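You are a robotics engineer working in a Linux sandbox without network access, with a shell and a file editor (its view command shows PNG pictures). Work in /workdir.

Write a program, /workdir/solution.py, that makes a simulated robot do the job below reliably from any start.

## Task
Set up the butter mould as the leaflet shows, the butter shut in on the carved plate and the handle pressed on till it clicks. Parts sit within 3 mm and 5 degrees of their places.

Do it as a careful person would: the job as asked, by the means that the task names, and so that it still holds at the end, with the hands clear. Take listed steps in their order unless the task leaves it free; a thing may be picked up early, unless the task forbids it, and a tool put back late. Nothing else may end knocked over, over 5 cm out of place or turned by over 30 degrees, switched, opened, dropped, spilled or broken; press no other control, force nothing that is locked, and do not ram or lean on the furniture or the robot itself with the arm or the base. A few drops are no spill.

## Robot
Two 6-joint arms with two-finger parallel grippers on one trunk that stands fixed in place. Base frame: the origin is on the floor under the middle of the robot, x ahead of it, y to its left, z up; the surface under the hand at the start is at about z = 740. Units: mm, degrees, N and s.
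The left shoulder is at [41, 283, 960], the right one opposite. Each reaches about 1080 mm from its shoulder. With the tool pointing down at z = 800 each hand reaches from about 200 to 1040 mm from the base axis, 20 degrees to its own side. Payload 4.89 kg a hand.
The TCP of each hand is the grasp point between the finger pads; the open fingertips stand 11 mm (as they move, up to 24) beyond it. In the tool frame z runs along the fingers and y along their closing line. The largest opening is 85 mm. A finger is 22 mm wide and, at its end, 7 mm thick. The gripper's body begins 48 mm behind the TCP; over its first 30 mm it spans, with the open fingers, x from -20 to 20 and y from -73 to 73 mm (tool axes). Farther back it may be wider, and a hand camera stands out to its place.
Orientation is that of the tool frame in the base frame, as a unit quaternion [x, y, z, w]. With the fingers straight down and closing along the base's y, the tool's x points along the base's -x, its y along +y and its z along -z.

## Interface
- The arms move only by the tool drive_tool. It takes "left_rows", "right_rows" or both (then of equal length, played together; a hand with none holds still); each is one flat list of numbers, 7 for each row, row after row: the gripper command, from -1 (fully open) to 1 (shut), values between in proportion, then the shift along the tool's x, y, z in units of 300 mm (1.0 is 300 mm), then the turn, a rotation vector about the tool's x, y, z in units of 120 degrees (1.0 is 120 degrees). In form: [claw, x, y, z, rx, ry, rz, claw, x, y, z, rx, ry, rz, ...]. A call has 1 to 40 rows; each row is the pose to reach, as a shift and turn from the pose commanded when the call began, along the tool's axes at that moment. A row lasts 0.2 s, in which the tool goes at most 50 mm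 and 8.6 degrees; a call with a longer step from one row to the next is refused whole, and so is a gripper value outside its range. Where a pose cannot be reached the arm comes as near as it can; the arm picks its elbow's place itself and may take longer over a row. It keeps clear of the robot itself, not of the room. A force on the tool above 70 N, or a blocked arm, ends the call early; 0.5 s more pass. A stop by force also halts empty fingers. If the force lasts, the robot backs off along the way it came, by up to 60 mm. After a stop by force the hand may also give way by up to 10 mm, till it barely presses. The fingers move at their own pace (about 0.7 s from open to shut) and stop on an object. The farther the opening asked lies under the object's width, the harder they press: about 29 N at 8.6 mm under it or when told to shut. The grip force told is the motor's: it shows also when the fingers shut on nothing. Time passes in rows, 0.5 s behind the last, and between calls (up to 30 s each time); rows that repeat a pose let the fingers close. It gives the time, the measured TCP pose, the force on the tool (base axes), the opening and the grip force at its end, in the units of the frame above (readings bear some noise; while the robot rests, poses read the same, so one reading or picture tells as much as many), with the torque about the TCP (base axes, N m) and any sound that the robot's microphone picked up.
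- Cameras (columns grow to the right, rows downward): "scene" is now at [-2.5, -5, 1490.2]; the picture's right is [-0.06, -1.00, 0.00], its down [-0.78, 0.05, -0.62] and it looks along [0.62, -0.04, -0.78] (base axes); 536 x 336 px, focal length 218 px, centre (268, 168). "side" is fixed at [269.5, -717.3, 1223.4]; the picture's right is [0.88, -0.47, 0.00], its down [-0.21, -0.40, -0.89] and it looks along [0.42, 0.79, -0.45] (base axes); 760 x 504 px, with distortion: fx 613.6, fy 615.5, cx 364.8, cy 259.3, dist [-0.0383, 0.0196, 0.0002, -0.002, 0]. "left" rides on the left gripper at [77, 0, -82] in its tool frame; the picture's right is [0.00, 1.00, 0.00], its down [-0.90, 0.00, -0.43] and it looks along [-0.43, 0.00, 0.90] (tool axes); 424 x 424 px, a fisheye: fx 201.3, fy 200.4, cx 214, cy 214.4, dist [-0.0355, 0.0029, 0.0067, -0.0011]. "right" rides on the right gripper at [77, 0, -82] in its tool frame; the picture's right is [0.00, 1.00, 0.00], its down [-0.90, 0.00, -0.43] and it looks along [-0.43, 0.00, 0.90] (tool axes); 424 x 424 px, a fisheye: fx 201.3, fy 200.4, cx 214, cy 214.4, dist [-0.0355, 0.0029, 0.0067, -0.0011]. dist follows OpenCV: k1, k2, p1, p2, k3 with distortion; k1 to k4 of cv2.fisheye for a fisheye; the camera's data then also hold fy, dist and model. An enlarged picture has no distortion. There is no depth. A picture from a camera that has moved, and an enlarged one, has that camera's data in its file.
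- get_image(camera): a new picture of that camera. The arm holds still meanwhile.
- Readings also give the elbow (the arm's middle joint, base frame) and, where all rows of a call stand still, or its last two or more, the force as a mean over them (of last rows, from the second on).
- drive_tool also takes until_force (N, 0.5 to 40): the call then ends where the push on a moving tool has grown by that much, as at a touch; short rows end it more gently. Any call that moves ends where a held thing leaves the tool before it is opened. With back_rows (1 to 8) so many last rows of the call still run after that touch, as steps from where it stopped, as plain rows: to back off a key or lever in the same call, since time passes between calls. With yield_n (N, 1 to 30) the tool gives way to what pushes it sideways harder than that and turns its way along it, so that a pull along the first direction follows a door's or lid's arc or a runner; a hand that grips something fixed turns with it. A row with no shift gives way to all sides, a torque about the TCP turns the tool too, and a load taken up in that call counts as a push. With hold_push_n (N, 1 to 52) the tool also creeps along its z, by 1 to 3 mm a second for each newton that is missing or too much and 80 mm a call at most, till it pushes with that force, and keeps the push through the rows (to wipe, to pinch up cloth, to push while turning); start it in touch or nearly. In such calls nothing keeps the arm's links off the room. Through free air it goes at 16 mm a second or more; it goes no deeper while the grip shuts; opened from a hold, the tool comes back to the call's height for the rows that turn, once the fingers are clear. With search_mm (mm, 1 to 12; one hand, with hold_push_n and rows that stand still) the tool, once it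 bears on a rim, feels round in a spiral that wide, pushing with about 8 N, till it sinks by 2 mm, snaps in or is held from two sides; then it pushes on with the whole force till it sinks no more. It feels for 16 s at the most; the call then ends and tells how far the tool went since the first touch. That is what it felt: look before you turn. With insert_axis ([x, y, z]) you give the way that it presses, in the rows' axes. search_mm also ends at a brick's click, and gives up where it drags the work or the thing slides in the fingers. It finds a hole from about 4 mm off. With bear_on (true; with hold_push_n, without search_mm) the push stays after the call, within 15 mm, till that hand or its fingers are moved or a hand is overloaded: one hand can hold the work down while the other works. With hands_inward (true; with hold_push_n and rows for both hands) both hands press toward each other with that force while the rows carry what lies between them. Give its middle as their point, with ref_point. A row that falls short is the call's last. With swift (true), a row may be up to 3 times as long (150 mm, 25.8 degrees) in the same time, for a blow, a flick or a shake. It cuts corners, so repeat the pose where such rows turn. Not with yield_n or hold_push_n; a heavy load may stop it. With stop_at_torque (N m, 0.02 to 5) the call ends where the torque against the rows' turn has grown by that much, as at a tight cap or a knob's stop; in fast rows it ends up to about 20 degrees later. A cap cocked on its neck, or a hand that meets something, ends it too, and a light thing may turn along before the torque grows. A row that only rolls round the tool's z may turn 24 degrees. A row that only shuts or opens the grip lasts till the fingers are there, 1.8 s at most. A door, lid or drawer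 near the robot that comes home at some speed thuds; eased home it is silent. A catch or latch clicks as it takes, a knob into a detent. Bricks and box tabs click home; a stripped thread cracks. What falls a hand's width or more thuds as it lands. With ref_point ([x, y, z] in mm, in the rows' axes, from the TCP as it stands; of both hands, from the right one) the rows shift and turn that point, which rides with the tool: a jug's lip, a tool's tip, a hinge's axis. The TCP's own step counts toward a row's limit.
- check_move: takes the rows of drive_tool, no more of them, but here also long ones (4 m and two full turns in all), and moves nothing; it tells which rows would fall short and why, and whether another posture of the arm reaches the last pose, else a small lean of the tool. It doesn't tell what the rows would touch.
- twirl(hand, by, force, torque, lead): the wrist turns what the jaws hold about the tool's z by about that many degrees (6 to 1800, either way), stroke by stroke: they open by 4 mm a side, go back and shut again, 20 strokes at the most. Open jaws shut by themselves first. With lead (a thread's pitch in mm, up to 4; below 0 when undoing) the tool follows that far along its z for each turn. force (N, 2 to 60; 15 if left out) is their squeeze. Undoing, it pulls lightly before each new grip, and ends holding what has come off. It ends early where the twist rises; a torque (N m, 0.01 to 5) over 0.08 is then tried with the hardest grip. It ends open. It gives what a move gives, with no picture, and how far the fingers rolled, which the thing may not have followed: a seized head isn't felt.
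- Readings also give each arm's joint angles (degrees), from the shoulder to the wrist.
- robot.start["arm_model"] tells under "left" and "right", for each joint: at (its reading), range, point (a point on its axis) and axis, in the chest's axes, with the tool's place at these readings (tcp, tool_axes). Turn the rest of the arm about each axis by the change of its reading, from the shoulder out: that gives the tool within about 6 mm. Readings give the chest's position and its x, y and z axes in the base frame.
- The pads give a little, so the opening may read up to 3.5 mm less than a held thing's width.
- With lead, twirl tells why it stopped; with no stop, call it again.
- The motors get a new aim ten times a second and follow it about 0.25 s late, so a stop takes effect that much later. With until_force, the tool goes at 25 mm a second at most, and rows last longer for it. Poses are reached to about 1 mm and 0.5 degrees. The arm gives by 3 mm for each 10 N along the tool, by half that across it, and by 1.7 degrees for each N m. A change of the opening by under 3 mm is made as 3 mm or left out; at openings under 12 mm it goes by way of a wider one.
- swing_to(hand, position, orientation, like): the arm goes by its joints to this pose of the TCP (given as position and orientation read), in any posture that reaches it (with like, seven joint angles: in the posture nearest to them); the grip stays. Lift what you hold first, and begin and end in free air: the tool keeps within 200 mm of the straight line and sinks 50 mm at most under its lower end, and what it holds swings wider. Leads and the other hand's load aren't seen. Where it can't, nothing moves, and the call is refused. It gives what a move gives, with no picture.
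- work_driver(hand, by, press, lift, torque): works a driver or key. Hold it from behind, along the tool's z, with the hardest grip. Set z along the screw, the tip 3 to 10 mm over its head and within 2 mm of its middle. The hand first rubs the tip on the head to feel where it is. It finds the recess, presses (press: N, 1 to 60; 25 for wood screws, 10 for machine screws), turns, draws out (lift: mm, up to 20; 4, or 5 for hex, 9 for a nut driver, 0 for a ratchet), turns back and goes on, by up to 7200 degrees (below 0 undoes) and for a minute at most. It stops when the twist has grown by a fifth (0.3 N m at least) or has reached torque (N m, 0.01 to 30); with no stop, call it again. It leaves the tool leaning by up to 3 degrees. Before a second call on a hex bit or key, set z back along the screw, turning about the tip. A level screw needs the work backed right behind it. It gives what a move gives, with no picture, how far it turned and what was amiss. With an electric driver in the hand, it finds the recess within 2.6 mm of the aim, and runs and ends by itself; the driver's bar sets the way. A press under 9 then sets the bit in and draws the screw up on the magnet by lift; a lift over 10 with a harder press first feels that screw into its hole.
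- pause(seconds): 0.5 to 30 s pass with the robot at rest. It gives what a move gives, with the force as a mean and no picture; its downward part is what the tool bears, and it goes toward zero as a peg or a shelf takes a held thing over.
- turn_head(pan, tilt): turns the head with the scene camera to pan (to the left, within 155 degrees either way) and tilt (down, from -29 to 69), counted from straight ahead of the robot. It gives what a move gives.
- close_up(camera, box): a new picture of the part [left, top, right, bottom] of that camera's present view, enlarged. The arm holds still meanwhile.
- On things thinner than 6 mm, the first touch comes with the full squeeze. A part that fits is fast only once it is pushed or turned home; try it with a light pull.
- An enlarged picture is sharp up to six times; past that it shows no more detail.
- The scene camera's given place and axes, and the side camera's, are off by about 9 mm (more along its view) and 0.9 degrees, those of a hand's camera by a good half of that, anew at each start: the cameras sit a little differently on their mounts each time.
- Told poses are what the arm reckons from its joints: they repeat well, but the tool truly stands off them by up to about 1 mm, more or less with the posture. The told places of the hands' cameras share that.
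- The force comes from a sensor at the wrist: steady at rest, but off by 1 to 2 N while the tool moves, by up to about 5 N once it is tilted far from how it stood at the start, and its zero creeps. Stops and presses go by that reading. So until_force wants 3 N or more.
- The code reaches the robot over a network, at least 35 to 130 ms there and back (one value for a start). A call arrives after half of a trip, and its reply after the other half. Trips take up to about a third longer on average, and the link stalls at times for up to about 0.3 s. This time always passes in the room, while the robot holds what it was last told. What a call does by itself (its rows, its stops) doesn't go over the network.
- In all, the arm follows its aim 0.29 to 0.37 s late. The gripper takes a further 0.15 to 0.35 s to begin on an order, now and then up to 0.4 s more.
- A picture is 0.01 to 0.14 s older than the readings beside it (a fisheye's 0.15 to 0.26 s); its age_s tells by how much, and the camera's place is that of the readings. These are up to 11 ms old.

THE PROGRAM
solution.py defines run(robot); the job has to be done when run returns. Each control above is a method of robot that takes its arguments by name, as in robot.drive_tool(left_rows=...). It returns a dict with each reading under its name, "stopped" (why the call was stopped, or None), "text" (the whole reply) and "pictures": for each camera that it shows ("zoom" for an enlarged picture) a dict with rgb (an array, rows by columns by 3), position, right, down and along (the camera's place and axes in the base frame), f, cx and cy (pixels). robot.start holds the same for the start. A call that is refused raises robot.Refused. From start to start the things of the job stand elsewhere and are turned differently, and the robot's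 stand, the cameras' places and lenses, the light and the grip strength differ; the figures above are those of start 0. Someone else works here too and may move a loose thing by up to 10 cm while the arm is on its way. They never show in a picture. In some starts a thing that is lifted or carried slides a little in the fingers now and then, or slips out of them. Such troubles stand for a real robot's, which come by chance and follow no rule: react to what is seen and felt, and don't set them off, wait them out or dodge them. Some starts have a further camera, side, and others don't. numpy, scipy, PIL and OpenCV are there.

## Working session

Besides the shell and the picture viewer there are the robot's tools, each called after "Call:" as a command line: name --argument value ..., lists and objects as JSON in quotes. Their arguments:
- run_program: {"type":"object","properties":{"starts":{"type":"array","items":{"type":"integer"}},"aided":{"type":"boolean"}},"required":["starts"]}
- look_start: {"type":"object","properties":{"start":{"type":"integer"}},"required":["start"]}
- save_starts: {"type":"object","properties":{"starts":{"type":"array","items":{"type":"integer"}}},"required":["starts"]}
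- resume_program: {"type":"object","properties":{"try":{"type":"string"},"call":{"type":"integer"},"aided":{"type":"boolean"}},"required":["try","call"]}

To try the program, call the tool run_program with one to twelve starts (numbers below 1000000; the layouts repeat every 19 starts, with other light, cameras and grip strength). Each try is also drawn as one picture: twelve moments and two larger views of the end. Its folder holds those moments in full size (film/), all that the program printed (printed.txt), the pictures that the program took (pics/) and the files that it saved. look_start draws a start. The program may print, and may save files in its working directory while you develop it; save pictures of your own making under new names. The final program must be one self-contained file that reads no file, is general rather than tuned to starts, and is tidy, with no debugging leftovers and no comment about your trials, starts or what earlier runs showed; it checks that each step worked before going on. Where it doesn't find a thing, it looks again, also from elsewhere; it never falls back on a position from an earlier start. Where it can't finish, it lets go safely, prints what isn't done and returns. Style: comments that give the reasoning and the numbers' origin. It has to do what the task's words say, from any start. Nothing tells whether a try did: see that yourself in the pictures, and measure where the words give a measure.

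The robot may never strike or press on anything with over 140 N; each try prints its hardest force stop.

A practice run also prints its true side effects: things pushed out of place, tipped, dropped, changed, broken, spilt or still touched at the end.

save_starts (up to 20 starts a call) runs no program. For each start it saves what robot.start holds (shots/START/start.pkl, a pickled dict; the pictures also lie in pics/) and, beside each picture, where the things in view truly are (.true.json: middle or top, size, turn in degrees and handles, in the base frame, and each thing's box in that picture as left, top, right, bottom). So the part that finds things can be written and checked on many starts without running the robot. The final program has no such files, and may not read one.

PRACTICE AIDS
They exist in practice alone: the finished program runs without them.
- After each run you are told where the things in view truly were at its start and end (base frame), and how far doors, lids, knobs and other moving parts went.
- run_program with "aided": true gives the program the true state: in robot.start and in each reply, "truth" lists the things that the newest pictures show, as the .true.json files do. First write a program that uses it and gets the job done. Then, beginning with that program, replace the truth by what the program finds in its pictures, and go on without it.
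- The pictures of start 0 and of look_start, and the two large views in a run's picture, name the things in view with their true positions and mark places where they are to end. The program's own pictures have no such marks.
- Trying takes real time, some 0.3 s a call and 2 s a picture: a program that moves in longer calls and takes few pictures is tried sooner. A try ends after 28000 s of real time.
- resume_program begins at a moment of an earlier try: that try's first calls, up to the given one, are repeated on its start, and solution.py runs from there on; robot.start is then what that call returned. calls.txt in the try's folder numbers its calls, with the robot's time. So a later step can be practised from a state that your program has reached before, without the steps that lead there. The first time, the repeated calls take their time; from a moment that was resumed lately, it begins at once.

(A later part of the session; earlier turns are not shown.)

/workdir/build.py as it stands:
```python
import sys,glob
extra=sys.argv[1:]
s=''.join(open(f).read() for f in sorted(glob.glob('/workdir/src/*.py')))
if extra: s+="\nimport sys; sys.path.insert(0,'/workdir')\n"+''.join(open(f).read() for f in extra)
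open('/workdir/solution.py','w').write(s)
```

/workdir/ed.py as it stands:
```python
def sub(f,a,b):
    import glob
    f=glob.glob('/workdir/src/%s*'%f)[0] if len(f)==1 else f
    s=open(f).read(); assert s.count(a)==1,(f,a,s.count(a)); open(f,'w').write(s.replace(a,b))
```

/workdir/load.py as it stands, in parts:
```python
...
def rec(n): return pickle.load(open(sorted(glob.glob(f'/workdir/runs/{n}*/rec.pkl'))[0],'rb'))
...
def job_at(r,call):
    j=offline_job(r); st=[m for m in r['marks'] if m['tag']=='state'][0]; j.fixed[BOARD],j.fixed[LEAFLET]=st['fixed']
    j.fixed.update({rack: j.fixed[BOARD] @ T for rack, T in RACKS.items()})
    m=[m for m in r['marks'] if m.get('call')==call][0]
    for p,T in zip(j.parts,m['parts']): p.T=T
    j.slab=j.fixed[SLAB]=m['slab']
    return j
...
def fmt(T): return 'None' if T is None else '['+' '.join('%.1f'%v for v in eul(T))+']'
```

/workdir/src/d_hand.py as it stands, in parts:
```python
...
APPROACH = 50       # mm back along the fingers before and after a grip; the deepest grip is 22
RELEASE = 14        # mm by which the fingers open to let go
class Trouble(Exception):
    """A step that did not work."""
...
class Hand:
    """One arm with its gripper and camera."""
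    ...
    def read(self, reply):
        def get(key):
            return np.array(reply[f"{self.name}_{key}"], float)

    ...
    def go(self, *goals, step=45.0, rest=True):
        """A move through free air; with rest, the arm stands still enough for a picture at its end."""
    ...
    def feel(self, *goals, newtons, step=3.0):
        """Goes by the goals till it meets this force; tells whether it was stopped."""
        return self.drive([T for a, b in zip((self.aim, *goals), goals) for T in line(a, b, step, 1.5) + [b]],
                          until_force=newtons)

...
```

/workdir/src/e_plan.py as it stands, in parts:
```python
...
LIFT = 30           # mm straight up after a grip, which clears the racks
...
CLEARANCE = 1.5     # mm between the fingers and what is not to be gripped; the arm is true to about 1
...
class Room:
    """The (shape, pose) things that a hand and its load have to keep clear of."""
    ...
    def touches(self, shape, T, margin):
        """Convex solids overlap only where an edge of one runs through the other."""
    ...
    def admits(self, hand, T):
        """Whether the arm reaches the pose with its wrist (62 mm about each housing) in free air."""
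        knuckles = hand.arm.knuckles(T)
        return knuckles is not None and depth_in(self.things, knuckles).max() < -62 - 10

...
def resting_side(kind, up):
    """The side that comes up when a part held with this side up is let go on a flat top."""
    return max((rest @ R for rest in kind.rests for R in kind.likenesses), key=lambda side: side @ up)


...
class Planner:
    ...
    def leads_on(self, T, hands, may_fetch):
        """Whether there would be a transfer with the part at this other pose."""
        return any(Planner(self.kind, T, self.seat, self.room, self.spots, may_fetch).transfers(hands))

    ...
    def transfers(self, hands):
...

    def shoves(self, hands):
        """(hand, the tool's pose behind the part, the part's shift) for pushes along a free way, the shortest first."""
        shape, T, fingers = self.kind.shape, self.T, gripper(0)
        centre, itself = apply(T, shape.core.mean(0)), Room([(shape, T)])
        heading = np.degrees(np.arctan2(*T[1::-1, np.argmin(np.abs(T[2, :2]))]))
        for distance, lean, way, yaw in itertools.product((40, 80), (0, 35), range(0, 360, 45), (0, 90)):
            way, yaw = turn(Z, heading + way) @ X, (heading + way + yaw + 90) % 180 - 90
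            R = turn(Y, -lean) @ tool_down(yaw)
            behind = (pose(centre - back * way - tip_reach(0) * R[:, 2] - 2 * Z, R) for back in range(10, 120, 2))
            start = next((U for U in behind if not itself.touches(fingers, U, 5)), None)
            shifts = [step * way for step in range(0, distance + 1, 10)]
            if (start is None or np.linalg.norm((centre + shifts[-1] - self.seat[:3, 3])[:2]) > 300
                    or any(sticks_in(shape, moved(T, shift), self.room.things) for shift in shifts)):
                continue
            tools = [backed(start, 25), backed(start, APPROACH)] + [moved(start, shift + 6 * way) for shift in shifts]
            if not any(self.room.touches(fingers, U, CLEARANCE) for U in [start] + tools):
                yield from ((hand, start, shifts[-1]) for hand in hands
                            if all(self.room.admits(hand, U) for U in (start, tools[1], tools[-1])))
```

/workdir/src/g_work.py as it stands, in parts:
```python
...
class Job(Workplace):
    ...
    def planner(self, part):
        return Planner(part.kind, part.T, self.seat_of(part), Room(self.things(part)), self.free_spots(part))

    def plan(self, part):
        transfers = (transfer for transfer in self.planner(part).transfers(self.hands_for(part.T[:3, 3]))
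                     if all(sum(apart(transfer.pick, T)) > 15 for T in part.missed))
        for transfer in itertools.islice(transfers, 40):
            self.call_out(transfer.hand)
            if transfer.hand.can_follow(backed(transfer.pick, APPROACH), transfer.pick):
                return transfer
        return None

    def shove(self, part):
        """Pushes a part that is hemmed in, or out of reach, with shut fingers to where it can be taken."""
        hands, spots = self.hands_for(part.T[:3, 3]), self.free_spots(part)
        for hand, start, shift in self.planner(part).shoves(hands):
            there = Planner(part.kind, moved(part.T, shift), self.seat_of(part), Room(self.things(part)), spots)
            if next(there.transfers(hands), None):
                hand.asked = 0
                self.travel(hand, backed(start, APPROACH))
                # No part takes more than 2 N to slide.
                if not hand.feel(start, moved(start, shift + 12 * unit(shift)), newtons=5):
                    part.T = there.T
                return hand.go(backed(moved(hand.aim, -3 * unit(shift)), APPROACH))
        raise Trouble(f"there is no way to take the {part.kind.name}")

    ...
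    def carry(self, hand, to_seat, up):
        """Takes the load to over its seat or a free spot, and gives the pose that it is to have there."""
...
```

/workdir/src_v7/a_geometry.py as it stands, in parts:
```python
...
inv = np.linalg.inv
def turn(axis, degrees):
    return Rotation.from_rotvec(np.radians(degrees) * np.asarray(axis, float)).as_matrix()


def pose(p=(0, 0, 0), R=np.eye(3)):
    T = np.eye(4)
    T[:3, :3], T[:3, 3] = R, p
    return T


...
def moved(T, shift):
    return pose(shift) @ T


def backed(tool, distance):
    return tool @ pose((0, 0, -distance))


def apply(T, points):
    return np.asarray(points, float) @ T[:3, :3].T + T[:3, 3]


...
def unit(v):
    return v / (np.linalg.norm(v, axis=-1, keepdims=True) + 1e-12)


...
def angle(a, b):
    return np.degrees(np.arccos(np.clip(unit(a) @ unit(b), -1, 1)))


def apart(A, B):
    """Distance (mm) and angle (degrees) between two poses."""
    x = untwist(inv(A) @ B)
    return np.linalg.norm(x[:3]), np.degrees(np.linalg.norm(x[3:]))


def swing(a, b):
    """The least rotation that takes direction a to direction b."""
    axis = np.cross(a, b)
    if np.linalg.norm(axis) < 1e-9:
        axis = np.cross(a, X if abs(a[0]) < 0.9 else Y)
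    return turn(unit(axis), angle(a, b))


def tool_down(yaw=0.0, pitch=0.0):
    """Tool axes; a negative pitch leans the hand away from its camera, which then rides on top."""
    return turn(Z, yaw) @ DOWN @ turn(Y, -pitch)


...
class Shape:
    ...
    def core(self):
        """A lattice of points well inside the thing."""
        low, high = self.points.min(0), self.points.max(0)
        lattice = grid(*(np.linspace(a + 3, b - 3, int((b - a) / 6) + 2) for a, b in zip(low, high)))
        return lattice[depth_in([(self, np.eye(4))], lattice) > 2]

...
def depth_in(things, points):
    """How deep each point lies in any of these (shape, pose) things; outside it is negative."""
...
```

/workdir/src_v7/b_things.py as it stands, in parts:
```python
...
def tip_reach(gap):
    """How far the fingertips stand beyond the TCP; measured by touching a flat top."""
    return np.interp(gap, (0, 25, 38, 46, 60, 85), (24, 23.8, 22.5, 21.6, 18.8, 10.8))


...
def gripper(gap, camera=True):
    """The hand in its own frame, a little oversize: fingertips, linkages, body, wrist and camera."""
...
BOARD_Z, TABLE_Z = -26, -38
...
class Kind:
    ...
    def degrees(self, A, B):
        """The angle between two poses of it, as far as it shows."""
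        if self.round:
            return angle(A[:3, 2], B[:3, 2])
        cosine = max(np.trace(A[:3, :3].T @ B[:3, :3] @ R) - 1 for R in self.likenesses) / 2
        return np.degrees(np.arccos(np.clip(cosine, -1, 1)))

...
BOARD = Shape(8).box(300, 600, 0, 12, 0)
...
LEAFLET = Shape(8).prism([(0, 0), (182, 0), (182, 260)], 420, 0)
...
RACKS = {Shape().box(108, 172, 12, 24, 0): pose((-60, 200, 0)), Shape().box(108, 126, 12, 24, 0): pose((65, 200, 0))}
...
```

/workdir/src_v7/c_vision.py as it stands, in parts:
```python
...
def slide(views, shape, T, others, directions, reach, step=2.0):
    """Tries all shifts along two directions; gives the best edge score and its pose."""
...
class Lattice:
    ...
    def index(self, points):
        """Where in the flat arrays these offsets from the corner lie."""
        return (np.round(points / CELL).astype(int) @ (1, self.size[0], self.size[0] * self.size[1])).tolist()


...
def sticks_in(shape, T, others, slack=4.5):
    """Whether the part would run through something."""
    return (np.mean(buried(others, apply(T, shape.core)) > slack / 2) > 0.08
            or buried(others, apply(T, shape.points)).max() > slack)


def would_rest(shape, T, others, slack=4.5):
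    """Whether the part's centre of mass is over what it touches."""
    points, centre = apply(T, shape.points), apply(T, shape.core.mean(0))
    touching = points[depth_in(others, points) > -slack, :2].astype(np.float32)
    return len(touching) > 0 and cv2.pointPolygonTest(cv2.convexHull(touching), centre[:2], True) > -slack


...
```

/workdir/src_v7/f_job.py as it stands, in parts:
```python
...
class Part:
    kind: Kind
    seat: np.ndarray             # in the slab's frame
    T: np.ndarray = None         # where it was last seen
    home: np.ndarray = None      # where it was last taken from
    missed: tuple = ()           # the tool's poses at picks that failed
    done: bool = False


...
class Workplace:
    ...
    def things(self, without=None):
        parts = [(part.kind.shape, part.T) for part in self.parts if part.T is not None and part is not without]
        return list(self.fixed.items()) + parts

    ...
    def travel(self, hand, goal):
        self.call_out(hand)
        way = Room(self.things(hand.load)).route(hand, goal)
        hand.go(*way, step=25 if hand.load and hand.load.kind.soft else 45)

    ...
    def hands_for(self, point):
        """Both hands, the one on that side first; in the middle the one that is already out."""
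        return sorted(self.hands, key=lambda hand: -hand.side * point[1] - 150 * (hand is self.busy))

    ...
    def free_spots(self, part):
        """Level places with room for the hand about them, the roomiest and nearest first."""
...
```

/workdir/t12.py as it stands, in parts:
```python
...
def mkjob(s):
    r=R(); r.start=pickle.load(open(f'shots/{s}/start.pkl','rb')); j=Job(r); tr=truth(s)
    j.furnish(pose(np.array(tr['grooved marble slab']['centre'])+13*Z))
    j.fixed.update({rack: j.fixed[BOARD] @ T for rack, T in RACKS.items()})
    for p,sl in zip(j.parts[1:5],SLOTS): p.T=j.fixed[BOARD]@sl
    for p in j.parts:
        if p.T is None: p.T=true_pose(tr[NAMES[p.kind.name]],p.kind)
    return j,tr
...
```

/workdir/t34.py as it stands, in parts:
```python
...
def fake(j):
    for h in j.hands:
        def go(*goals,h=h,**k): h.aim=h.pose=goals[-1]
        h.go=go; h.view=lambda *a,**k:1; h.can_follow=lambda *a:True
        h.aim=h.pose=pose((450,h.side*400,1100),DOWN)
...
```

```bash
cd /workdir; cat > /tmp/e2.py <<'E'
from ed import sub
s=open('src/e_plan.py').read()
i=s.index('    def shoves(self, hands):')
s=s[:i]+'''    def pushes(self, hands):
        """(hand, the tool's pose behind the part, the part's shift) for all that shut fingers could do."""
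        shape, T, fingers = self.kind.shape, self.T, gripper(0)
        centre, itself = apply(T, shape.core.mean(0)), Room([(shape, T)])
        heading = np.degrees(np.arctan2(*T[1::-1, np.argmin(np.abs(T[2, :2]))]))
        heights = (apply(T, shape.hull)[:, 2].min() + 5, centre[2] - 2)
        for lean, way, yaw, z in itertools.product((0, 35), range(0, 360, 45), (0, 90), heights):
            way, yaw = turn(Z, heading + way) @ X, (heading + way + yaw + 90) % 180 - 90
            R = turn(Y, -lean) @ tool_down(yaw)
            behind = (pose((*centre[:2], z) - back * way - tip_reach(0) * R[:, 2], R) for back in range(10, 120, 2))
            start = next((U for U in behind if not itself.touches(fingers, U, 5)), None)
            if start is None or any(self.room.touches(fingers, backed(start, d), CLEARANCE) for d in (0, 25, APPROACH)):
                continue
            able = [hand for hand in hands if all(self.room.admits(hand, backed(start, d)) for d in (0, APPROACH))]
            for distance in range(10, 90, 10):
                end = moved(start, (distance + 6) * way)
                able = [hand for hand in able if self.room.admits(hand, end)]
                if not able or self.room.touches(fingers, end, CLEARANCE):
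                    break
                if distance in (20, 40, 80):
                    yield able[0], start, distance * way

    def shoves(self, hands):
        """First the shortest pushes along a free way that lead to a transfer. Then any toward a free spot
        that meet no more than a rack or the board, since a part that leans on these rides up on them."""
        def free(shift, things):
            return (np.linalg.norm((self.T[:3, 3] + shift - self.seat[:3, 3])[:2]) < 300 and not any(
                sticks_in(self.kind.shape, moved(self.T, share * shift), things) for share in np.linspace(0, 1, 9)))

        @cache
        def helps(*shift):
            return free(np.array(shift), self.room.things) and self.leads_on(moved(self.T, shift), hands, True)

        pushes = sorted(self.pushes(hands), key=lambda push: np.linalg.norm(push[2]).round())
        yield from (push for push in pushes if helps(*push[2]))
        loose = [thing for thing in self.room.things if thing[0] not in (BOARD, *RACKS)]
        pushes.sort(key=lambda push: np.linalg.norm(self.T[:3, 3] + push[2] - self.spots[0]))
        yield from (push for push in pushes if free(push[2], loose))
'''
open('src/e_plan.py','w').write(s)
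s=open('src/g_work.py').read()
a=s.index('        hands, spots = self.hands_for(part.T[:3, 3]), self.free_spots(part)'); b=s.index('        raise Trouble(f"there is no way')
s=s[:a]+'''        for hand, start, shift in self.planner(part).shoves(self.hands_for(part.T[:3, 3])):
            if part.untried(start):
                hand.asked = 0
                part.missed += (start,)
                self.travel(hand, backed(start, APPROACH))
                # No part takes more than 2 N to slide.
                if not hand.feel(start, moved(start, shift + 12 * unit(shift)), newtons=5):
                    part.T = moved(part.T, shift)
                return hand.go(backed(moved(hand.aim, -3 * unit(shift)), APPROACH))
'''+s[b:]
open('src/g_work.py','w').write(s)
sub('g','''        transfers = (transfer for transfer in self.planner(part).transfers(self.hands_for(part.T[:3, 3]))
                     if all(sum(apart(transfer.pick, T)) > 15 for T in part.missed))
        for transfer in itertools.islice(transfers, 40):''','''        transfers = self.planner(part).transfers(self.hands_for(part.T[:3, 3]))
        for transfer in itertools.islice((transfer for transfer in transfers if part.untried(transfer.pick)), 40):''')
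sub('f','''    missed: tuple = ()           # the tool's poses at picks that failed
    done: bool = False
''','''    missed: tuple = ()           # the tool's poses at the picks and pushes since it was last held
    done: bool = False

    def untried(self, tool):
        return all(sum(apart(tool, T)) > 15 for T in self.missed)
''')
E
PYTHONPATH=. python3 /tmp/e2.py
cat > t42.py <<'E'
exec(open('load.py').read())
import warnings; warnings.simplefilter('ignore')
def mk(run,call):
    r=rec(run); j=job_at(r,call); j.hands=[Hand(type('R',(),dict(start=r['start']))(),n) for n in('left','right')]
    return r,j
def E(p,e): return pose(p,Rotation.from_euler('xyz',e,degrees=True).as_matrix())
def show(j,p):
    t0=time.time(); hands=j.hands_for(p.T[:3,3]); t=next(j.planner(p).transfers(hands),None)
    print(fmt(p.T),t and (t.hand.name,t.to_seat,t.up,t.width,t.roll,fmt(t.held),angle(t.pick[:3,2],-Z).round()),'%.0fs'%(time.time()-t0))
    if t: return
    for hand,start,shift in itertools.islice(j.planner(p).shoves(hands),3):
        print('  shove',hand.name,fmt(start),shift,'%.0fs'%(time.time()-t0))
if __name__=='__main__':
    r,j=mk('036_start79',421); p=j.parts[4]; p.T=E((959.2,152.2,766.6),[109.2,2.3,83]); show(j,p)
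    r,j=mk('035_start70',310); p=j.parts[3]; p.T=pose((554.1,220.3,745.5),turn(X,-90)); show(j,p)
    r,j=mk('035_start73',248); p=j.parts[3]; p.T=pose((891.2,148.7,769.3),turn(Z,89)@turn(X,90)); show(j,p)
    r,j=mk('035_start72',90); p=j.parts[1]
    p.T=j.slab@pose((-62.5-34-3,0,BOARD_Z+5),turn(Z,90)@turn(X,90)); show(j,p)
    p.T=j.slab@pose((62.5+34+3,0,BOARD_Z+5),turn(Z,90)@turn(X,90)); show(j,p)
    r,j=mk('034_start62',183); p=j.parts[5]; p.T=pose((961,-132,762.5),turn(Z,89)@turn(X,17)); show(j,p)
    p.T=pose((1000,-132,757),turn(Z,89)); show(j,p)
E
python3 t42.py
```

```text
[959.2 152.2 766.6 109.2 2.3 83.0] None 6s
  shove left [1043.4 140.1 775.4 -145.2 4.0 -95.7] [-39.7    4.87   0.  ] 13s
  shove left [1023.5 142.6 783.3 -145.2 4.0 -95.7] [-39.7    4.87   0.  ] 13s
  shove left [1004.8 196.2 783.3 -156.7 26.9 -136.4] [-31.52 -24.63   0.  ] 13s
[554.1 220.3 745.5 -90.0 0.0 0.0] ('left', False, array([1., 0., 0.]), 56, 0, '[0.0 -0.0 23.6 90.0 30.0 180.0]', np.float64(30.0)) 0s
[891.2 148.7 769.3 90.0 0.0 89.0] None 2s
  shove left [892.9 82.7 793.3 180.0 0.0 179.0] [ 0.35 20.    0.  ] 5s
  shove left [892.9 82.7 791.3 180.0 0.0 179.0] [ 0.35 20.    0.  ] 5s
  shove left [895.2 214.6 793.3 180.0 0.0 179.0] [ -0.35 -20.     0.  ] 6s
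[485.8 -50.5 756.5 90.0 -0.0 90.1] None 3s
  shove right [483.1 41.5 780.5 180.0 0.0 90.1] [  0.05 -40.     0.  ] 15s
  shove right [483.1 41.5 778.5 180.0 0.0 90.1] [  0.05 -40.     0.  ] 15s
  shove right [483.1 39.5 780.5 -180.0 0.0 -179.9] [  0.05 -40.     0.  ] 15s
[684.8 -50.2 756.5 90.0 -0.0 90.1] None 3s
  shove right [682.3 -142.2 780.5 180.0 0.0 90.1] [-0.05 40.    0.  ] 11s
  shove right [682.3 -142.2 778.5 180.0 0.0 90.1] [-0.05 40.    0.  ] 11s
  shove right [682.3 -140.2 780.5 -180.0 0.0 -179.9] [-0.05 40.    0.  ] 11s
[961.0 -132.0 762.5 17.0 0.0 89.0] None 39s
[1000.0 -132.0 757.0 0.0 0.0 89.0] ('right', False, array([0., 0., 1.]), 45, -16, '[9.0 0.0 15.5 -164.0 -0.0 0.0]', np.float64(16.0)) 7s
```

```bash
cd /workdir; PYTHONPATH=. python3 - <<'E'
from ed import sub
sub('e','''        pushes.sort(key=lambda push: np.linalg.norm(self.T[:3, 3] + push[2] - self.spots[0]))
''','''        target = (*self.spots, self.seat[:3, 3])[0]
        pushes.sort(key=lambda push: np.linalg.norm(self.T[:3, 3] + push[2] - target))
''')
E
cat t12.py; cat t34.py
```

```text
# offline planner test on true layouts
exec(open('load.py').read())
class R: pass
def true_pose(t,kind):
    return pose(t['centre'],turn(Z,t['yaw'])@turn(Y,t['tilt'] if kind.round else 0))
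def mkjob(s):
    r=R(); r.start=pickle.load(open(f'shots/{s}/start.pkl','rb')); j=Job(r); tr=truth(s)
    j.furnish(pose(np.array(tr['grooved marble slab']['centre'])+13*Z))
    j.fixed.update({rack: j.fixed[BOARD] @ T for rack, T in RACKS.items()})
    for p,sl in zip(j.parts[1:5],SLOTS): p.T=j.fixed[BOARD]@sl
    for p in j.parts:
        if p.T is None: p.T=true_pose(tr[NAMES[p.kind.name]],p.kind)
    return j,tr
def solve(j,p,verbose=True):
    for k in range(5):
        t0=time.time(); pl=j.planner(p); t=next(pl.transfers(j.hands_for(p.T[:3,3])),None)
        if t is None: print('   ',p.kind.name,'NO PLAN',eul(p.T),round(time.time()-t0)); return
        g=next(pl.goals(t.hand,t.to_seat,t.up,t.held,t.width,t.pick)); pl_=g@inv(t.held)
        if verbose or not t.to_seat or angle(t.pick[:3,2],-Z)>10: print('   ',p.kind.name,t.hand.name,'seat' if t.to_seat else 'to %s up %s'%((g-j.slab)[:2,3].round(),t.up),'roll',t.roll,'w',t.width,t.opening,'lean %.0f>%.0f yaw %.0f>%.0f'%(angle(t.pick[:3,2],-Z),angle(pl_[:3,2],-Z),yaw_of(t.pick),yaw_of(pl_)),'held',t.held[:3,3].round(),'%.0fs'%(time.time()-t0))
        p.T=g
        if t.to_seat: return
if __name__=='__main__':
  for s in map(int,sys.argv[2:]):
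    j,tr=mkjob(s); print(s)
    for p in j.parts:
        solve(j,p,sys.argv[1]=='v'); p.T=j.slab@p.seat; p.done=True
# offline stress: displaced loose parts; planner + looks + routes.   t34.py seed count
import sys
argv=sys.argv; sys.argv=['x']; src=open('t12.py').read().split("if __name__")[0]; exec(src)
def fake(j):
    for h in j.hands:
        def go(*goals,h=h,**k): h.aim=h.pose=goals[-1]
        h.go=go; h.view=lambda *a,**k:1; h.can_follow=lambda *a:True
        h.aim=h.pose=pose((450,h.side*400,1100),DOWN)
def dry(j,p):
    out=[]
    for k in range(6):
        n=len(j.look(p.T[:3,3],np.linalg.norm(p.kind.shape.points,axis=1).max(),ALL_ROUND if p.kind.soft else BEARINGS))
        if n<2: out.append('ONLY %d VIEWS'%n)
        t=j.plan(p); h=t.hand; h.asked=h.gap=t.opening; p.T=t.pick@t.held
        j.travel(h,backed(t.pick,APPROACH)); h.go(moved(t.pick,LIFT*Z)); h.load,h.held,h.gap,h.asked=p,t.held,t.width,0; p.T=h.aim@h.held
        g=j.carry(h,t.to_seat,t.up); p.T=g; h.load=None; h.asked=h.gap=t.width+RELEASE; h.go(backed(moved(g@inv(t.held),t.to_seat*p.kind.fall*Z),APPROACH))
        out.append('%s%s r%d l%.0f'%(h.name[0],'S' if t.to_seat else '',t.roll,angle(t.pick[:3,2],-Z)))
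        if t.to_seat: return out
    return out+['ENDLESS']
def leaflets():
    d={}
    for s in range(19):
        t=truth(s).get('butter mould leaflet')
        if t: d[s]=t
    return d
def displace(j,p,rng):
    for _ in range(200):
        a=rng.uniform(0,360); d=rng.uniform(30,100); T=moved(p.T,d*turn(Z,a)[:,0]); T=pose(T[:3,3],turn(Z,rng.uniform(-25,25))@T[:3,:3])
        if p.kind is not PRESSER_HANDLE or T[2,2]>0.8: T=pose(T[:3,3],swing(T[:3,2],Z)@T[:3,:3])
        P=apply(T,p.kind.shape.points); B=np.abs(apply(inv(j.fixed[BOARD]),P)[:,:2])-(150,300)
        on=(B.max(1)<0)
        if on.any() and on.mean()<0.8: continue
        T=moved(T,((752 if on.any() else 740)-P[:,2].min())*Z)
        rel=(P-j.slab[:3,3])
        if np.abs(rel[:,1]).max()>320 or rel[:,0].min()<-290 or rel[:,0].max()>330: continue
        if Room([t for t in j.things(p) if t[0] not in(TABLE,BOARD)]).touches(p.kind.shape,T,5): continue
        return T
    return p.T
if __name__=='__main__':
    rng=np.random.default_rng(int(argv[1]))
    for i in range(int(argv[2])):
        s=int(rng.integers(19)) if len(argv)<4 else int(argv[3+i]); j,tr=mkjob(s); fake(j)
        t=tr.get('butter mould leaflet')
        if t: j.fixed[LEAFLET]=pose((t['centre'][0]-96,t['centre'][1],740),turn(Z,t['yaw']+90))
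        for k,p in enumerate(j.parts):
            if k in(0,5,6,7):
                if len(argv)<4: p.T=displace(j,p,rng)
                T=p.T; t0=time.time()
                try: o=dry(j,p)
                except Trouble as e:
                    o=['FAIL',str(e)]
                    for h in j.hands: h.load=None; h.aim=pose((450,h.side*400,1100),DOWN)
                if len(o)>1 or time.time()-t0>15: print(s,p.kind.name,fmt(T),'rel',(T-j.slab)[:2,3].round(),o,'%.0fs'%(time.time()-t0),flush=True)
            p.T=j.slab@p.seat; p.done=True
```

```bash
cd /workdir; cat > t45.py <<'E'
# offline stress: random fallen poses of any part; planner chain incl. shoves.  t45.py seed count
import sys,warnings; warnings.simplefilter('ignore')
av=sys.argv; sys.argv=['x','0','0']; exec(open('t34.py').read().split("if __name__=='__main__':\n    rng")[0])
def fallen(j,p,rng):
    others=j.things(p); a,b=p.T[:3,3],(j.slab@p.seat)[:3,3]
    for _ in range(500):
        rest=p.kind.rests[rng.integers(len(p.kind.rests))] if rng.random()<.5 else (Y if not p.kind.round else p.kind.rests[2])
        R=turn(Z,rng.uniform(0,360))@swing(rest,Z); c=a+(b-a)*rng.random()+rng.normal(0,45,3)
        T=pose((c[0],c[1],900),R); P=apply(T,p.kind.shape.points); d=900-P[:,2].min()
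        for z in np.arange(850,739,-1.0):
            T=pose((c[0],c[1],z+d),R)
            if depth_in(others,apply(T,p.kind.shape.points)).max()>0 or any(depth_in([(p.kind.shape,T)],apply(U,s.points)).max()>0 for s,U in others): break
        T=moved(T,Z*0.8)
        if would_rest(p.kind.shape,T,others,2): return T
def chain(j,p):
    out=[]
    for k in range(8):
        t=j.plan(p)
        if t is None:
            s=next((s for s in j.planner(p).shoves(j.hands_for(p.T[:3,3])) if p.untried(s[1])),None)
            if s is None: return out+['STUCK']
            p.missed+=(s[1],); out.append('shove%s'%s[2].round()); T=moved(p.T,s[2])
            if not sticks_in(p.kind.shape,T,j.things(p)): p.T=T
            continue
        h=t.hand; h.asked=h.gap=t.opening; p.T=p.home=t.pick@t.held; p.missed=()
        j.travel(h,backed(t.pick,APPROACH)); h.go(moved(t.pick,LIFT*Z)); h.load,h.held,h.gap,h.asked=p,t.held,t.width,0; p.T=h.aim@h.held
        g=j.carry(h,t.to_seat,t.up); p.T=g; h.load=None; h.asked=h.gap=t.width+RELEASE; h.go(backed(moved(g@inv(t.held),t.to_seat*p.kind.fall*Z),APPROACH))
        if not t.to_seat:
            up=resting_side(p.kind,g[2,:3]); R=swing(g[:3,:3]@up,Z)@g[:3,:3]
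            if p.kind.round:
                y=unit(np.cross(Z+1e-3*X,R[:,2])); R=np.c_[np.cross(y,R[:,2]),y,R[:,2]]
            p.T=pose(g[:3,3],R); p.T=moved(p.T,(apply(g,p.kind.shape.points)[:,2].min()-apply(p.T,p.kind.shape.points)[:,2].min())*Z)
        out.append('%s%s r%d l%.0f'%(h.name[0],'S' if t.to_seat else '',t.roll,angle(t.pick[:3,2],-Z)))
        if t.to_seat: return out
    return out+['ENDLESS']
if __name__=='__main__':
  for i in range(int(av[1]),int(av[1])+int(av[2])):
    rng=np.random.default_rng(i); s=int(rng.integers(19)); j,tr=mkjob(s); fake(j)
    t=tr.get('butter mould leaflet')
    if t: j.fixed[LEAFLET]=pose((t['centre'][0]-96,t['centre'][1],740),turn(Z,t['yaw']+90))
    k=int(rng.integers(8))
    for p in j.parts[:k]: p.T=j.slab@p.seat; p.done=True
    p=j.parts[k]; T=p.T=fallen(j,p,rng); t0=time.time()
    if p.kind.round:
        y=unit(np.cross(Z+1e-3*X,T[:3,2])); p.T=pose(T[:3,3],np.c_[np.cross(y,T[:3,2]),y,T[:3,2]])
    try: o=chain(j,p)
    except Trouble as e: o=['FAIL',str(e)]
    print(i,s,k,p.kind.name,fmt(T),'rel',(T-j.slab)[:3,3].round(),o,'%.0fs'%(time.time()-t0),flush=True)
E
(OMP_NUM_THREADS=1 timeout 560 python3 t45.py 0 60 > /tmp/a.txt 2>&1 & OMP_NUM_THREADS=1 timeout 560 python3 t45.py 100 60 > /tmp/b.txt 2>&1; wait); cat /tmp/a.txt /tmp/b.txt | cut -c1-210
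```

```text
0 16 5 butter [814.5 -22.5 850.8 0.0 0.0 5.9] rel [30. 27. 73.] ['rS r0 l0'] 2s
1 8 4 short end [797.4 94.8 815.8 163.3 -90.0 0.0] rel [112. 145.  38.] ['l r0 l6', 'lS r0 l60'] 7s
2 15 2 long side [584.0 134.9 768.8 90.0 0.0 38.6] rel [ -1. 185.  -9.] ['l r0 l30', 'lS r0 l60'] 3s
3 15 0 carved plate [507.5 -244.9 774.8 90.0 0.0 -9.6] rel [ -77. -195.   -3.] ['l r0 l30', 'r r0 l36', 'lS r0 l0'] 5s
4 13 7 handle [493.3 -151.9 758.5 0.0 76.0 -8.6] rel [-292. -152.  -20.] ['rS r0 l58'] 1s
5 12 6 presser [856.1 -92.2 774.8 90.0 0.0 -174.5] rel [ 171. -142.   -3.] ['r r0 l30', 'r r0 l42', 'rS r0 l0'] 7s
6 8 4 short end [847.3 150.3 768.8 90.0 -0.0 44.3] rel [162. 200.  -9.] ['l r0 l30', 'lS r0 l60'] 2s
7 17 5 butter [611.4 -205.4 774.3 90.0 0.0 -80.8] rel [ -24. -155.   -4.] ['r r0 l30', 'rS r0 l60'] 3s
8 13 2 long side [745.3 190.4 797.8 0.0 0.0 172.4] rel [-40. 190.  20.] ['lS r0 l0'] 0s
9 8 6 presser [703.2 -7.6 852.8 0.0 0.0 -80.1] rel [18. 42. 75.] ['rS r0 l0'] 3s
10 14 7 handle [823.2 -26.4 769.5 -0.0 76.0 53.7] rel [138. -26.  -9.] ['lS r0 l47'] 1s
11 2 1 long side [856.3 152.0 782.8 90.0 0.0 11.9] rel [ 71. 102.   5.] ['l r0 l30', 'lS r0 l60'] 2s
12 11 2 long side [585.3 231.7 768.8 90.0 0.0 72.5] rel [-50. 182.  -9.] ['l r0 l30', 'lS r0 l60'] 2s
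13 17 6 presser [753.8 -143.9 771.4 180.0 22.0 174.5] rel [119. -94.  -7.] ['r r0 l14', 'r r0 l42', 'rS r0 l0'] 7s
14 2 6 presser [747.4 -71.8 771.4 -180.0 22.0 -97.7] rel [ -38. -122.   -7.] ['r r0 l14', 'r r0 l42', 'rS r0 l0'] 5s
15 17 5 butter [648.9 -210.2 774.3 90.0 0.0 124.0] rel [  14. -160.   -4.] ['r r0 l36', 'rS r0 l60'] 2s
16 10 4 short end [666.3 218.3 791.8 0.0 0.0 -109.6] rel [ 81. 168.  14.] ['lS r0 l0'] 0s
17 14 6 presser [772.9 -90.4 774.8 90.0 0.0 91.5] rel [ 88. -90.  -3.] ['r r0 l30', 'r r0 l42', 'rS r0 l0'] 7s
18 16 3 short end [818.0 167.2 768.8 90.0 0.0 171.1] rel [ 33. 217.  -9.] ['l r0 l30', 'lS r0 l60'] 1s
19 11 3 short end [614.1 49.9 838.8 90.0 0.0 -103.1] rel [-21.  -0.  61.] ['l r0 l30', 'lS r0 l60'] 2s
20 16 2 long side [735.3 132.0 838.8 -29.4 -90.0 0.0] rel [-50. 182.  61.] ['lS r0 l60'] 0s
21 5 6 presser [841.3 -59.0 774.8 90.0 -0.0 -104.5] rel [ 106. -159.   -3.] ['l r0 l30', 'r r0 l42', 'lS r0 l0'] 6s
22 14 2 long side [627.9 44.3 811.8 0.0 0.0 -122.6] rel [-57.  44.  34.] ['lS r0 l0'] 0s
23 0 5 butter [498.3 -163.6 774.3 90.0 0.0 140.1] rel [ -87. -114.   -4.] ['r r0 l30', 'rS r0 l60'] 2s
24 7 2 long side [648.4 88.0 838.8 -102.3 -90.0 0.0] rel [ 13. 138.  61.] ['lS r0 l60'] 0s
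25 9 1 long side [641.6 67.3 862.8 -145.1 -90.0 0.0] rel [ 7. 17. 85.] ['lS r0 l60'] 0s
26 16 3 short end [781.6 -57.4 815.8 180.0 -0.0 76.6] rel [-3. -7. 38.] ['r r0 l30', 'lS r0 l60'] 2s
27 0 5 butter [567.9 -73.5 856.3 90.0 0.0 116.5] rel [-17. -23.  78.] ['r r0 l30', 'rS r0 l60'] 2s
28 12 6 presser [860.7 -107.6 774.8 90.0 0.0 -84.3] rel [ 176. -158.   -3.] ['l r0 l30', 'r r0 l42', 'rS r0 l0'] 5s
29 17 0 carved plate [546.7 -160.1 774.8 90.0 0.0 -173.1] rel [ -88. -110.   -3.] ['r r0 l30', 'r r0 l36', 'rS r0 l0'] 5s
30 2 1 long side [807.7 92.8 821.8 180.0 -0.0 40.0] rel [23. 43. 44.] ['l r0 l30', 'rS r0 l60'] 2s
31 10 7 handle [717.8 -69.2 769.5 -0.0 76.0 108.8] rel [ 133. -119.   -9.] ['rS r0 l47'] 1s
32 16 1 long side [827.2 24.4 792.8 90.0 0.0 84.5] rel [42. 74. 15.] ['l r0 l30', 'lS r0 l60'] 1s
33 16 3 short end [777.7 131.3 768.8 90.0 0.0 -33.1] rel [ -7. 181.  -9.] ['l r0 l30', 'lS r0 l60'] 1s
34 1 0 carved plate [667.9 -10.9 800.8 90.0 0.0 87.4] rel [-17.  39.  23.] ['r r0 l30', 'r r0 l36', 'rS r0 l0'] 4s
35 1 2 long side [649.0 -99.5 811.8 180.0 -0.0 -59.8] rel [-36. -49.  34.] ['r r0 l30', 'rS r0 l60'] 2s
36 7 1 long side [667.1 29.5 811.8 180.0 -0.0 -34.8] rel [32. 80. 34.] ['l r0 l30', 'lS r0 l60'] 2s
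37 3 5 butter [784.3 -59.1 856.3 90.0 0.0 24.8] rel [-1. -9. 78.] ['r r0 l30', 'rS r0 l60'] 2s
38 4 3 short end [700.7 133.7 861.8 0.0 0.0 142.4] rel [-34.  34.  84.] ['lS r0 l0'] 0s
39 18 4 short end [782.9 269.8 768.8 90.0 0.0 48.9] rel [ 48. 170.  -9.] ['l r0 l30', 'lS r0 l54'] 2s
40 10 5 butter [587.2 -188.9 774.3 90.0 0.0 -20.9] rel [   2. -239.   -4.] ['r r0 l30', 'r r0 l42', 'rS r0 l0'] 3s
41 12 7 handle [589.4 153.3 769.5 -0.0 76.0 -37.1] rel [-96. 103.  -9.] ['l r0 l22', 'lS r0 l6'] 4s
42 1 6 presser [810.6 -25.0 771.4 180.0 22.0 -17.9] rel [126.  25.  -7.] ['r r0 l14', 'l r0 l30', 'rS r0 l0'] 7s
43 9 5 butter [626.5 15.2 850.8 0.0 0.0 162.4] rel [ -8. -35.  73.] ['lS r0 l0'] 1s
44 12 0 carved plate [665.8 -160.6 796.8 -11.1 -90.0 0.0] rel [ -19. -211.   19.] ['r r0 l36', 'rS r0 l0'] 3s
45 17 4 short end [714.9 115.0 768.8 90.0 0.0 -12.9] rel [ 80. 165.  -9.] ['l r0 l30', 'lS r0 l60'] 2s
46 9 7 handle [569.1 39.8 798.8 180.0 -0.0 43.9] rel [-66. -10.  21.] ['r r0 l42', 'rS r0 l52'] 3s
47 1 5 butter [661.4 -254.0 774.3 90.0 0.0 -175.3] rel [ -24. -204.   -4.] ['r r0 l30', 'rS r0 l60'] 2s
48 2 3 short end [885.1 212.8 768.8 90.0 -0.0 -82.2] rel [100. 163.  -9.] ['l r0 l0', 'l r0 l30', 'lS r0 l60'] 4s
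49 0 2 long side [538.7 126.9 768.8 90.0 0.0 -176.7] rel [-46. 177.  -9.] ['l r0 l30', 'lS r0 l60'] 2s
50 14 6 presser [721.8 -35.8 878.8 63.7 -90.0 0.0] rel [ 37. -36. 101.] ['r r0 l42', 'rS r0 l0'] 5s
51 7 7 handle [666.2 -189.6 772.8 -180.0 -0.0 -103.8] rel [  31. -140.   -5.] ['r r0 l42', 'lS r0 l46'] 3s
52 18 4 short end [893.6 329.0 768.8 90.0 0.0 -173.0] rel [159. 229.  -9.] ['l r0 l30', 'lS r0 l60'] 1s
53 14 0 carved plate [625.5 6.5 800.8 90.0 0.0 119.2] rel [-60.   7.  23.] ['l r0 l30', 'l r0 l48', 'lS r0 l0'] 5s
54 5 1 long side [746.3 288.7 768.8 90.0 0.0 -89.9] rel [ 11. 189.  -9.] ['l r0 l30', 'l r0 l30', 'lS r0 l0'] 5s
55 18 6 presser [779.1 -57.0 774.8 90.0 -0.0 78.6] rel [  44. -157.   -3.] ['l r0 l30', 'l r0 l42', 'lS r0 l0'] 7s
56 6 5 butter [683.8 -128.5 774.3 90.0 0.0 94.0] rel [  -1. -178.   -4.] ['r r0 l30', 'rS r0 l60'] 2s
57 1 5 butter [683.9 -273.7 774.3 90.0 0.0 122.5] rel [  -1. -224.   -4.] ['r r0 l30', 'rS r0 l60'] 2s
58 9 2 long side [612.8 74.0 862.8 -158.4 -90.0 0.0] rel [-22.  24.  85.] ['lS r0 l60'] 0s
59 14 4 short end [791.7 145.6 768.8 90.0 0.0 -70.7] rel [107. 146.  -9.] ['l r0 l30', 'lS r0 l60'] 2s
100 14 6 presser [708.4 0.0 856.8 90.0 0.0 -144.0] rel [23.  0. 79.] ['l r0 l30', 'r r0 l42', 'rS r0 l0'] 9s
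101 5 7 handle [836.2 198.8 772.8 0.0 0.0 -147.1] rel [101.  99.  -5.] ['lS r0 l6'] 2s
102 8 1 long side [643.8 169.3 824.8 90.0 0.0 -29.2] rel [-41. 219.  47.] ['l r0 l30', 'lS r0 l60'] 3s
103 10 2 long side [484.4 46.5 826.8 -50.3 -90.0 0.0] rel [-101.   -3.   49.] ['rS r0 l60'] 0s
104 13 6 presser [904.0 21.8 774.8 90.0 0.0 77.8] rel [119.  22.  -3.] ['l r0 l30', 'l r0 l42', 'lS r0 l0'] 5s
105 5 5 butter [936.2 -170.7 774.3 90.0 0.0 -139.6] rel [ 201. -271.   -4.] ['r r-8 l8', 'r r0 l30', 'rS r0 l60'] 9s
106 10 7 handle [584.2 85.1 864.8 0.0 0.0 167.1] rel [-1. 35. 87.] ['lS r0 l6'] 1s
107 2 5 butter [882.1 -74.4 796.3 -66.0 -90.0 0.0] rel [  97. -124.   18.] ['r r0 l36', 'rS r0 l0'] 2s
108 0 6 presser [708.4 25.7 774.8 90.0 0.0 42.4] rel [123.  76.  -3.] ['l r0 l30', 'r r0 l42', 'rS r0 l0'] 6s
109 10 4 short end [715.7 218.1 768.8 90.0 0.0 -90.0] rel [131. 168.  -9.] ['l r0 l30', 'lS r0 l60'] 2s
110 11 7 handle [670.8 1.3 851.5 0.0 76.0 -103.5] rel [ 36. -49.  73.] ['lS r0 l58'] 1s
111 9 1 long side [771.7 116.3 826.8 -123.1 -90.0 0.0] rel [137.  66.  49.] ['lS r0 l60'] 0s
112 3 0 carved plate [718.9 -194.8 774.8 90.0 0.0 -72.5] rel [ -66. -145.   -3.] ['r r0 l30', 'r r0 l36', 'rS r0 l0'] 5s
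113 5 0 carved plate [762.5 41.4 800.8 90.0 0.0 -64.0] rel [ 28. -59.  23.] ['l r0 l30', 'l r0 l36', 'lS r0 l0'] 5s
114 3 5 butter [597.1 -166.6 785.3 156.0 -90.0 0.0] rel [-188. -117.    7.] ['rS r0 l60'] 1s
115 11 5 butter [694.8 -194.5 796.3 155.7 -90.0 0.0] rel [  60. -245.   18.] ['rS r0 l60'] 1s
116 4 1 long side [731.2 236.1 838.8 -121.5 -90.0 0.0] rel [ -4. 136.  61.] ['lS r0 l60'] 1s
117 2 7 handle [842.5 46.8 798.8 180.0 -0.0 20.7] rel [57. -3. 21.] ['l r0 l6', 'r r0 l42', 'lS r0 l58'] 9s
118 7 7 handle [675.0 -205.6 769.5 -0.0 76.0 99.9] rel [  40. -156.   -9.] ['r r0 l22', 'rS r0 l6'] 3s
119 8 7 handle [882.6 -188.2 769.5 0.0 76.0 -65.2] rel [ 198. -138.   -9.] ['r r0 l28', 'rS r0 l6'] 4s
120 6 6 presser [704.8 -6.9 856.8 90.0 0.0 -124.6] rel [ 20. -57.  79.] ['r r0 l30', 'l r0 l42', 'lS r0 l0'] 7s
121 5 5 butter [848.2 49.2 768.8 0.0 0.0 -150.9] rel [113. -51.  -9.] ['lS r0 l0'] 1s
122 16 6 presser [770.3 -93.6 856.8 90.0 -0.0 75.4] rel [-15. -44.  79.] ['l r0 l30', 'r r0 l42', 'rS r0 l0'] 5s
123 0 5 butter [497.2 -257.5 774.3 90.0 0.0 66.4] rel [ -88. -207.   -4.] ['r r0 l30', 'rS r0 l60'] 2s
124 16 6 presser [807.2 -71.5 856.8 90.0 0.0 -11.1] rel [ 22. -22.  79.] ['r r0 l30', 'r r0 l42', 'rS r0 l0'] 5s
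125 8 6 presser [782.4 0.3 796.8 64.7 -90.0 0.0] rel [97. 50. 19.] ['l r0 l30', 'rS r0 l0'] 5s
126 5 0 carved plate [773.3 34.6 800.8 90.0 0.0 23.8] rel [ 38. -65.  23.] ['l r0 l30', 'l r0 l36', 'lS r0 l0'] 4s
127 9 0 carved plate [622.7 23.4 786.8 180.0 -0.0 147.6] rel [-12. -27.   9.] ['l r0 l30', 'r r0 l30', 'lS r0 l0'] 5s
128 13 5 butter [817.6 -55.7 856.3 90.0 0.0 -12.2] rel [ 33. -56.  78.] ['r r0 l30', 'r r0 l48', 'rS r0 l0'] 3s
129 10 3 short end [586.8 44.2 885.8 -38.7 -90.0 0.0] rel [  2.  -6. 108.] ['lS r0 l60'] 0s
130 13 3 short end [777.8 47.7 861.8 180.0 -0.0 -22.4] rel [-7. 48. 84.] ['l r0 l30', 'rS r0 l60'] 1s
131 8 5 butter [711.2 -9.3 878.3 8.7 -90.0 0.0] rel [ 26.  41. 100.] ['rS r0 l60'] 1s
132 16 1 long side [806.3 9.1 811.8 0.0 0.0 -47.4] rel [21. 59. 34.] ['lS r0 l0'] 0s
133 9 7 handle [641.9 -72.3 769.5 0.0 76.0 81.9] rel [   7. -122.   -9.] ['r r0 l32', 'rS r0 l6'] 4s
134 14 7 handle [797.0 -141.5 769.5 0.0 76.0 72.8] rel [ 112. -141.   -9.] ['lS r0 l58'] 1s
135 9 4 short end [704.9 191.7 791.8 180.0 -0.0 175.4] rel [ 70. 142.  14.] ['l r0 l30', 'r r0 l30', 'lS r0 l0'] 3s
136 18 1 long side [756.4 74.1 821.8 0.0 0.0 133.8] rel [ 21. -26.  44.] ['lS r0 l0'] 0s
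137 9 6 presser [646.6 -172.6 774.8 90.0 0.0 -117.1] rel [  12. -223.   -3.] ['r r0 l30', 'r r0 l42', 'rS r0 l0'] 8s
138 12 4 short end [787.4 257.3 791.8 0.0 0.0 -124.0] rel [102. 207.  14.] ['lS r0 l0'] 0s
139 8 3 short end [763.4 127.2 791.8 0.0 0.0 -86.8] rel [ 78. 177.  14.] ['lS r0 l0'] 0s
140 11 5 butter [742.8 -99.3 796.3 -7.2 -90.0 0.0] rel [ 108. -149.   18.] ['r r0 l42', 'rS r0 l0'] 2s
141 7 5 butter [599.4 -36.6 850.8 0.0 0.0 -80.2] rel [-36.  13.  73.] ['rS r0 l0'] 1s
142 0 0 carved plate [554.7 -171.0 796.8 164.5 -90.0 0.0] rel [ -30. -121.   19.] ['r r0 l48', 'rS r0 l0'] 4s
143 17 3 short end [631.7 -0.1 838.8 90.0 0.0 -15.4] rel [-3. 50. 61.] ['r r0 l30', 'l r0 l30', 'rS r0 l0'] 4s
144 5 6 presser [831.5 -36.4 771.4 -180.0 22.0 -146.8] rel [  97. -136.   -7.] ['r r0 l8', 'l r0 l42', 'lS r0 l0'] 6s
145 9 4 short end [696.7 182.9 768.8 90.0 0.0 -32.2] rel [ 62. 133.  -9.] ['l r0 l30', 'lS r0 l60'] 2s
146 16 6 presser [646.5 -165.9 763.8 90.0 0.0 127.2] rel [-138. -116.  -14.] ['r r0 l30', 'r r0 l42', 'rS r0 l0'] 6s
147 1 7 handle [507.7 59.5 758.5 0.0 76.0 144.2] rel [-177.  109.  -20.] ['rS r0 l53'] 1s
148 1 5 butter [681.8 -197.7 774.3 90.0 0.0 -94.1] rel [  -3. -148.   -4.] ['r r0 l30', 'rS r0 l60'] 2s
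149 5 0 carved plate [648.2 31.3 796.8 -94.2 -90.0 0.0] rel [-87. -69.  19.] ['l r0 l36', 'lS r0 l0'] 3s
150 9 0 carved plate [644.3 62.9 800.8 90.0 0.0 98.6] rel [ 9. 13. 23.] ['l r0 l30', 'l r0 l48', 'lS r0 l0'] 8s
151 13 3 short end [813.6 47.5 861.8 180.0 -0.0 68.5] rel [29. 48. 84.] ['l r0 l30', 'rS r0 l60'] 1s
152 13 1 long side [780.5 68.6 852.8 -19.5 -90.0 0.0] rel [-4. 69. 75.] ['lS r0 l60'] 0s
153 13 7 handle [575.9 -197.0 758.5 0.0 76.0 -28.7] rel [-209. -197.  -20.] ['rS r0 l53'] 1s
154 5 4 short end [871.8 239.8 768.8 90.0 0.0 73.6] rel [137. 140.  -9.] ['l r0 l36', 'lS r0 l60'] 1s
155 2 2 long side [744.6 64.7 852.8 75.5 -90.0 0.0] rel [-40.  15.  75.] ['lS r0 l60'] 0s
156 18 1 long side [762.1 276.7 838.8 26.4 -90.0 0.0] rel [ 27. 177.  61.] ['lS r0 l60'] 0s
157 0 2 long side [620.1 82.7 797.8 180.0 -0.0 176.0] rel [ 35. 133.  20.] ['l r0 l30', 'r r0 l30', 'lS r0 l0'] 14s
158 7 7 handle [690.0 -270.5 769.5 0.0 76.0 -145.8] rel [  55. -220.   -9.] ['rS r0 l58'] 1s
159 16 6 presser [789.7 -182.3 774.8 90.0 0.0 129.9] rel [   5. -132.   -3.] ['r r0 l30', 'r r0 l42', 'rS r0 l0'] 6s
```

```bash
cd /workdir
echo "DROP=[0,5,6,7]; UPTO=8" > /tmp/d.py; python3 build.py devrun.py /tmp/d.py exp9.py; python3 -c "import ast;ast.parse(open('solution.py').read())"
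```

```text
(no output)
```

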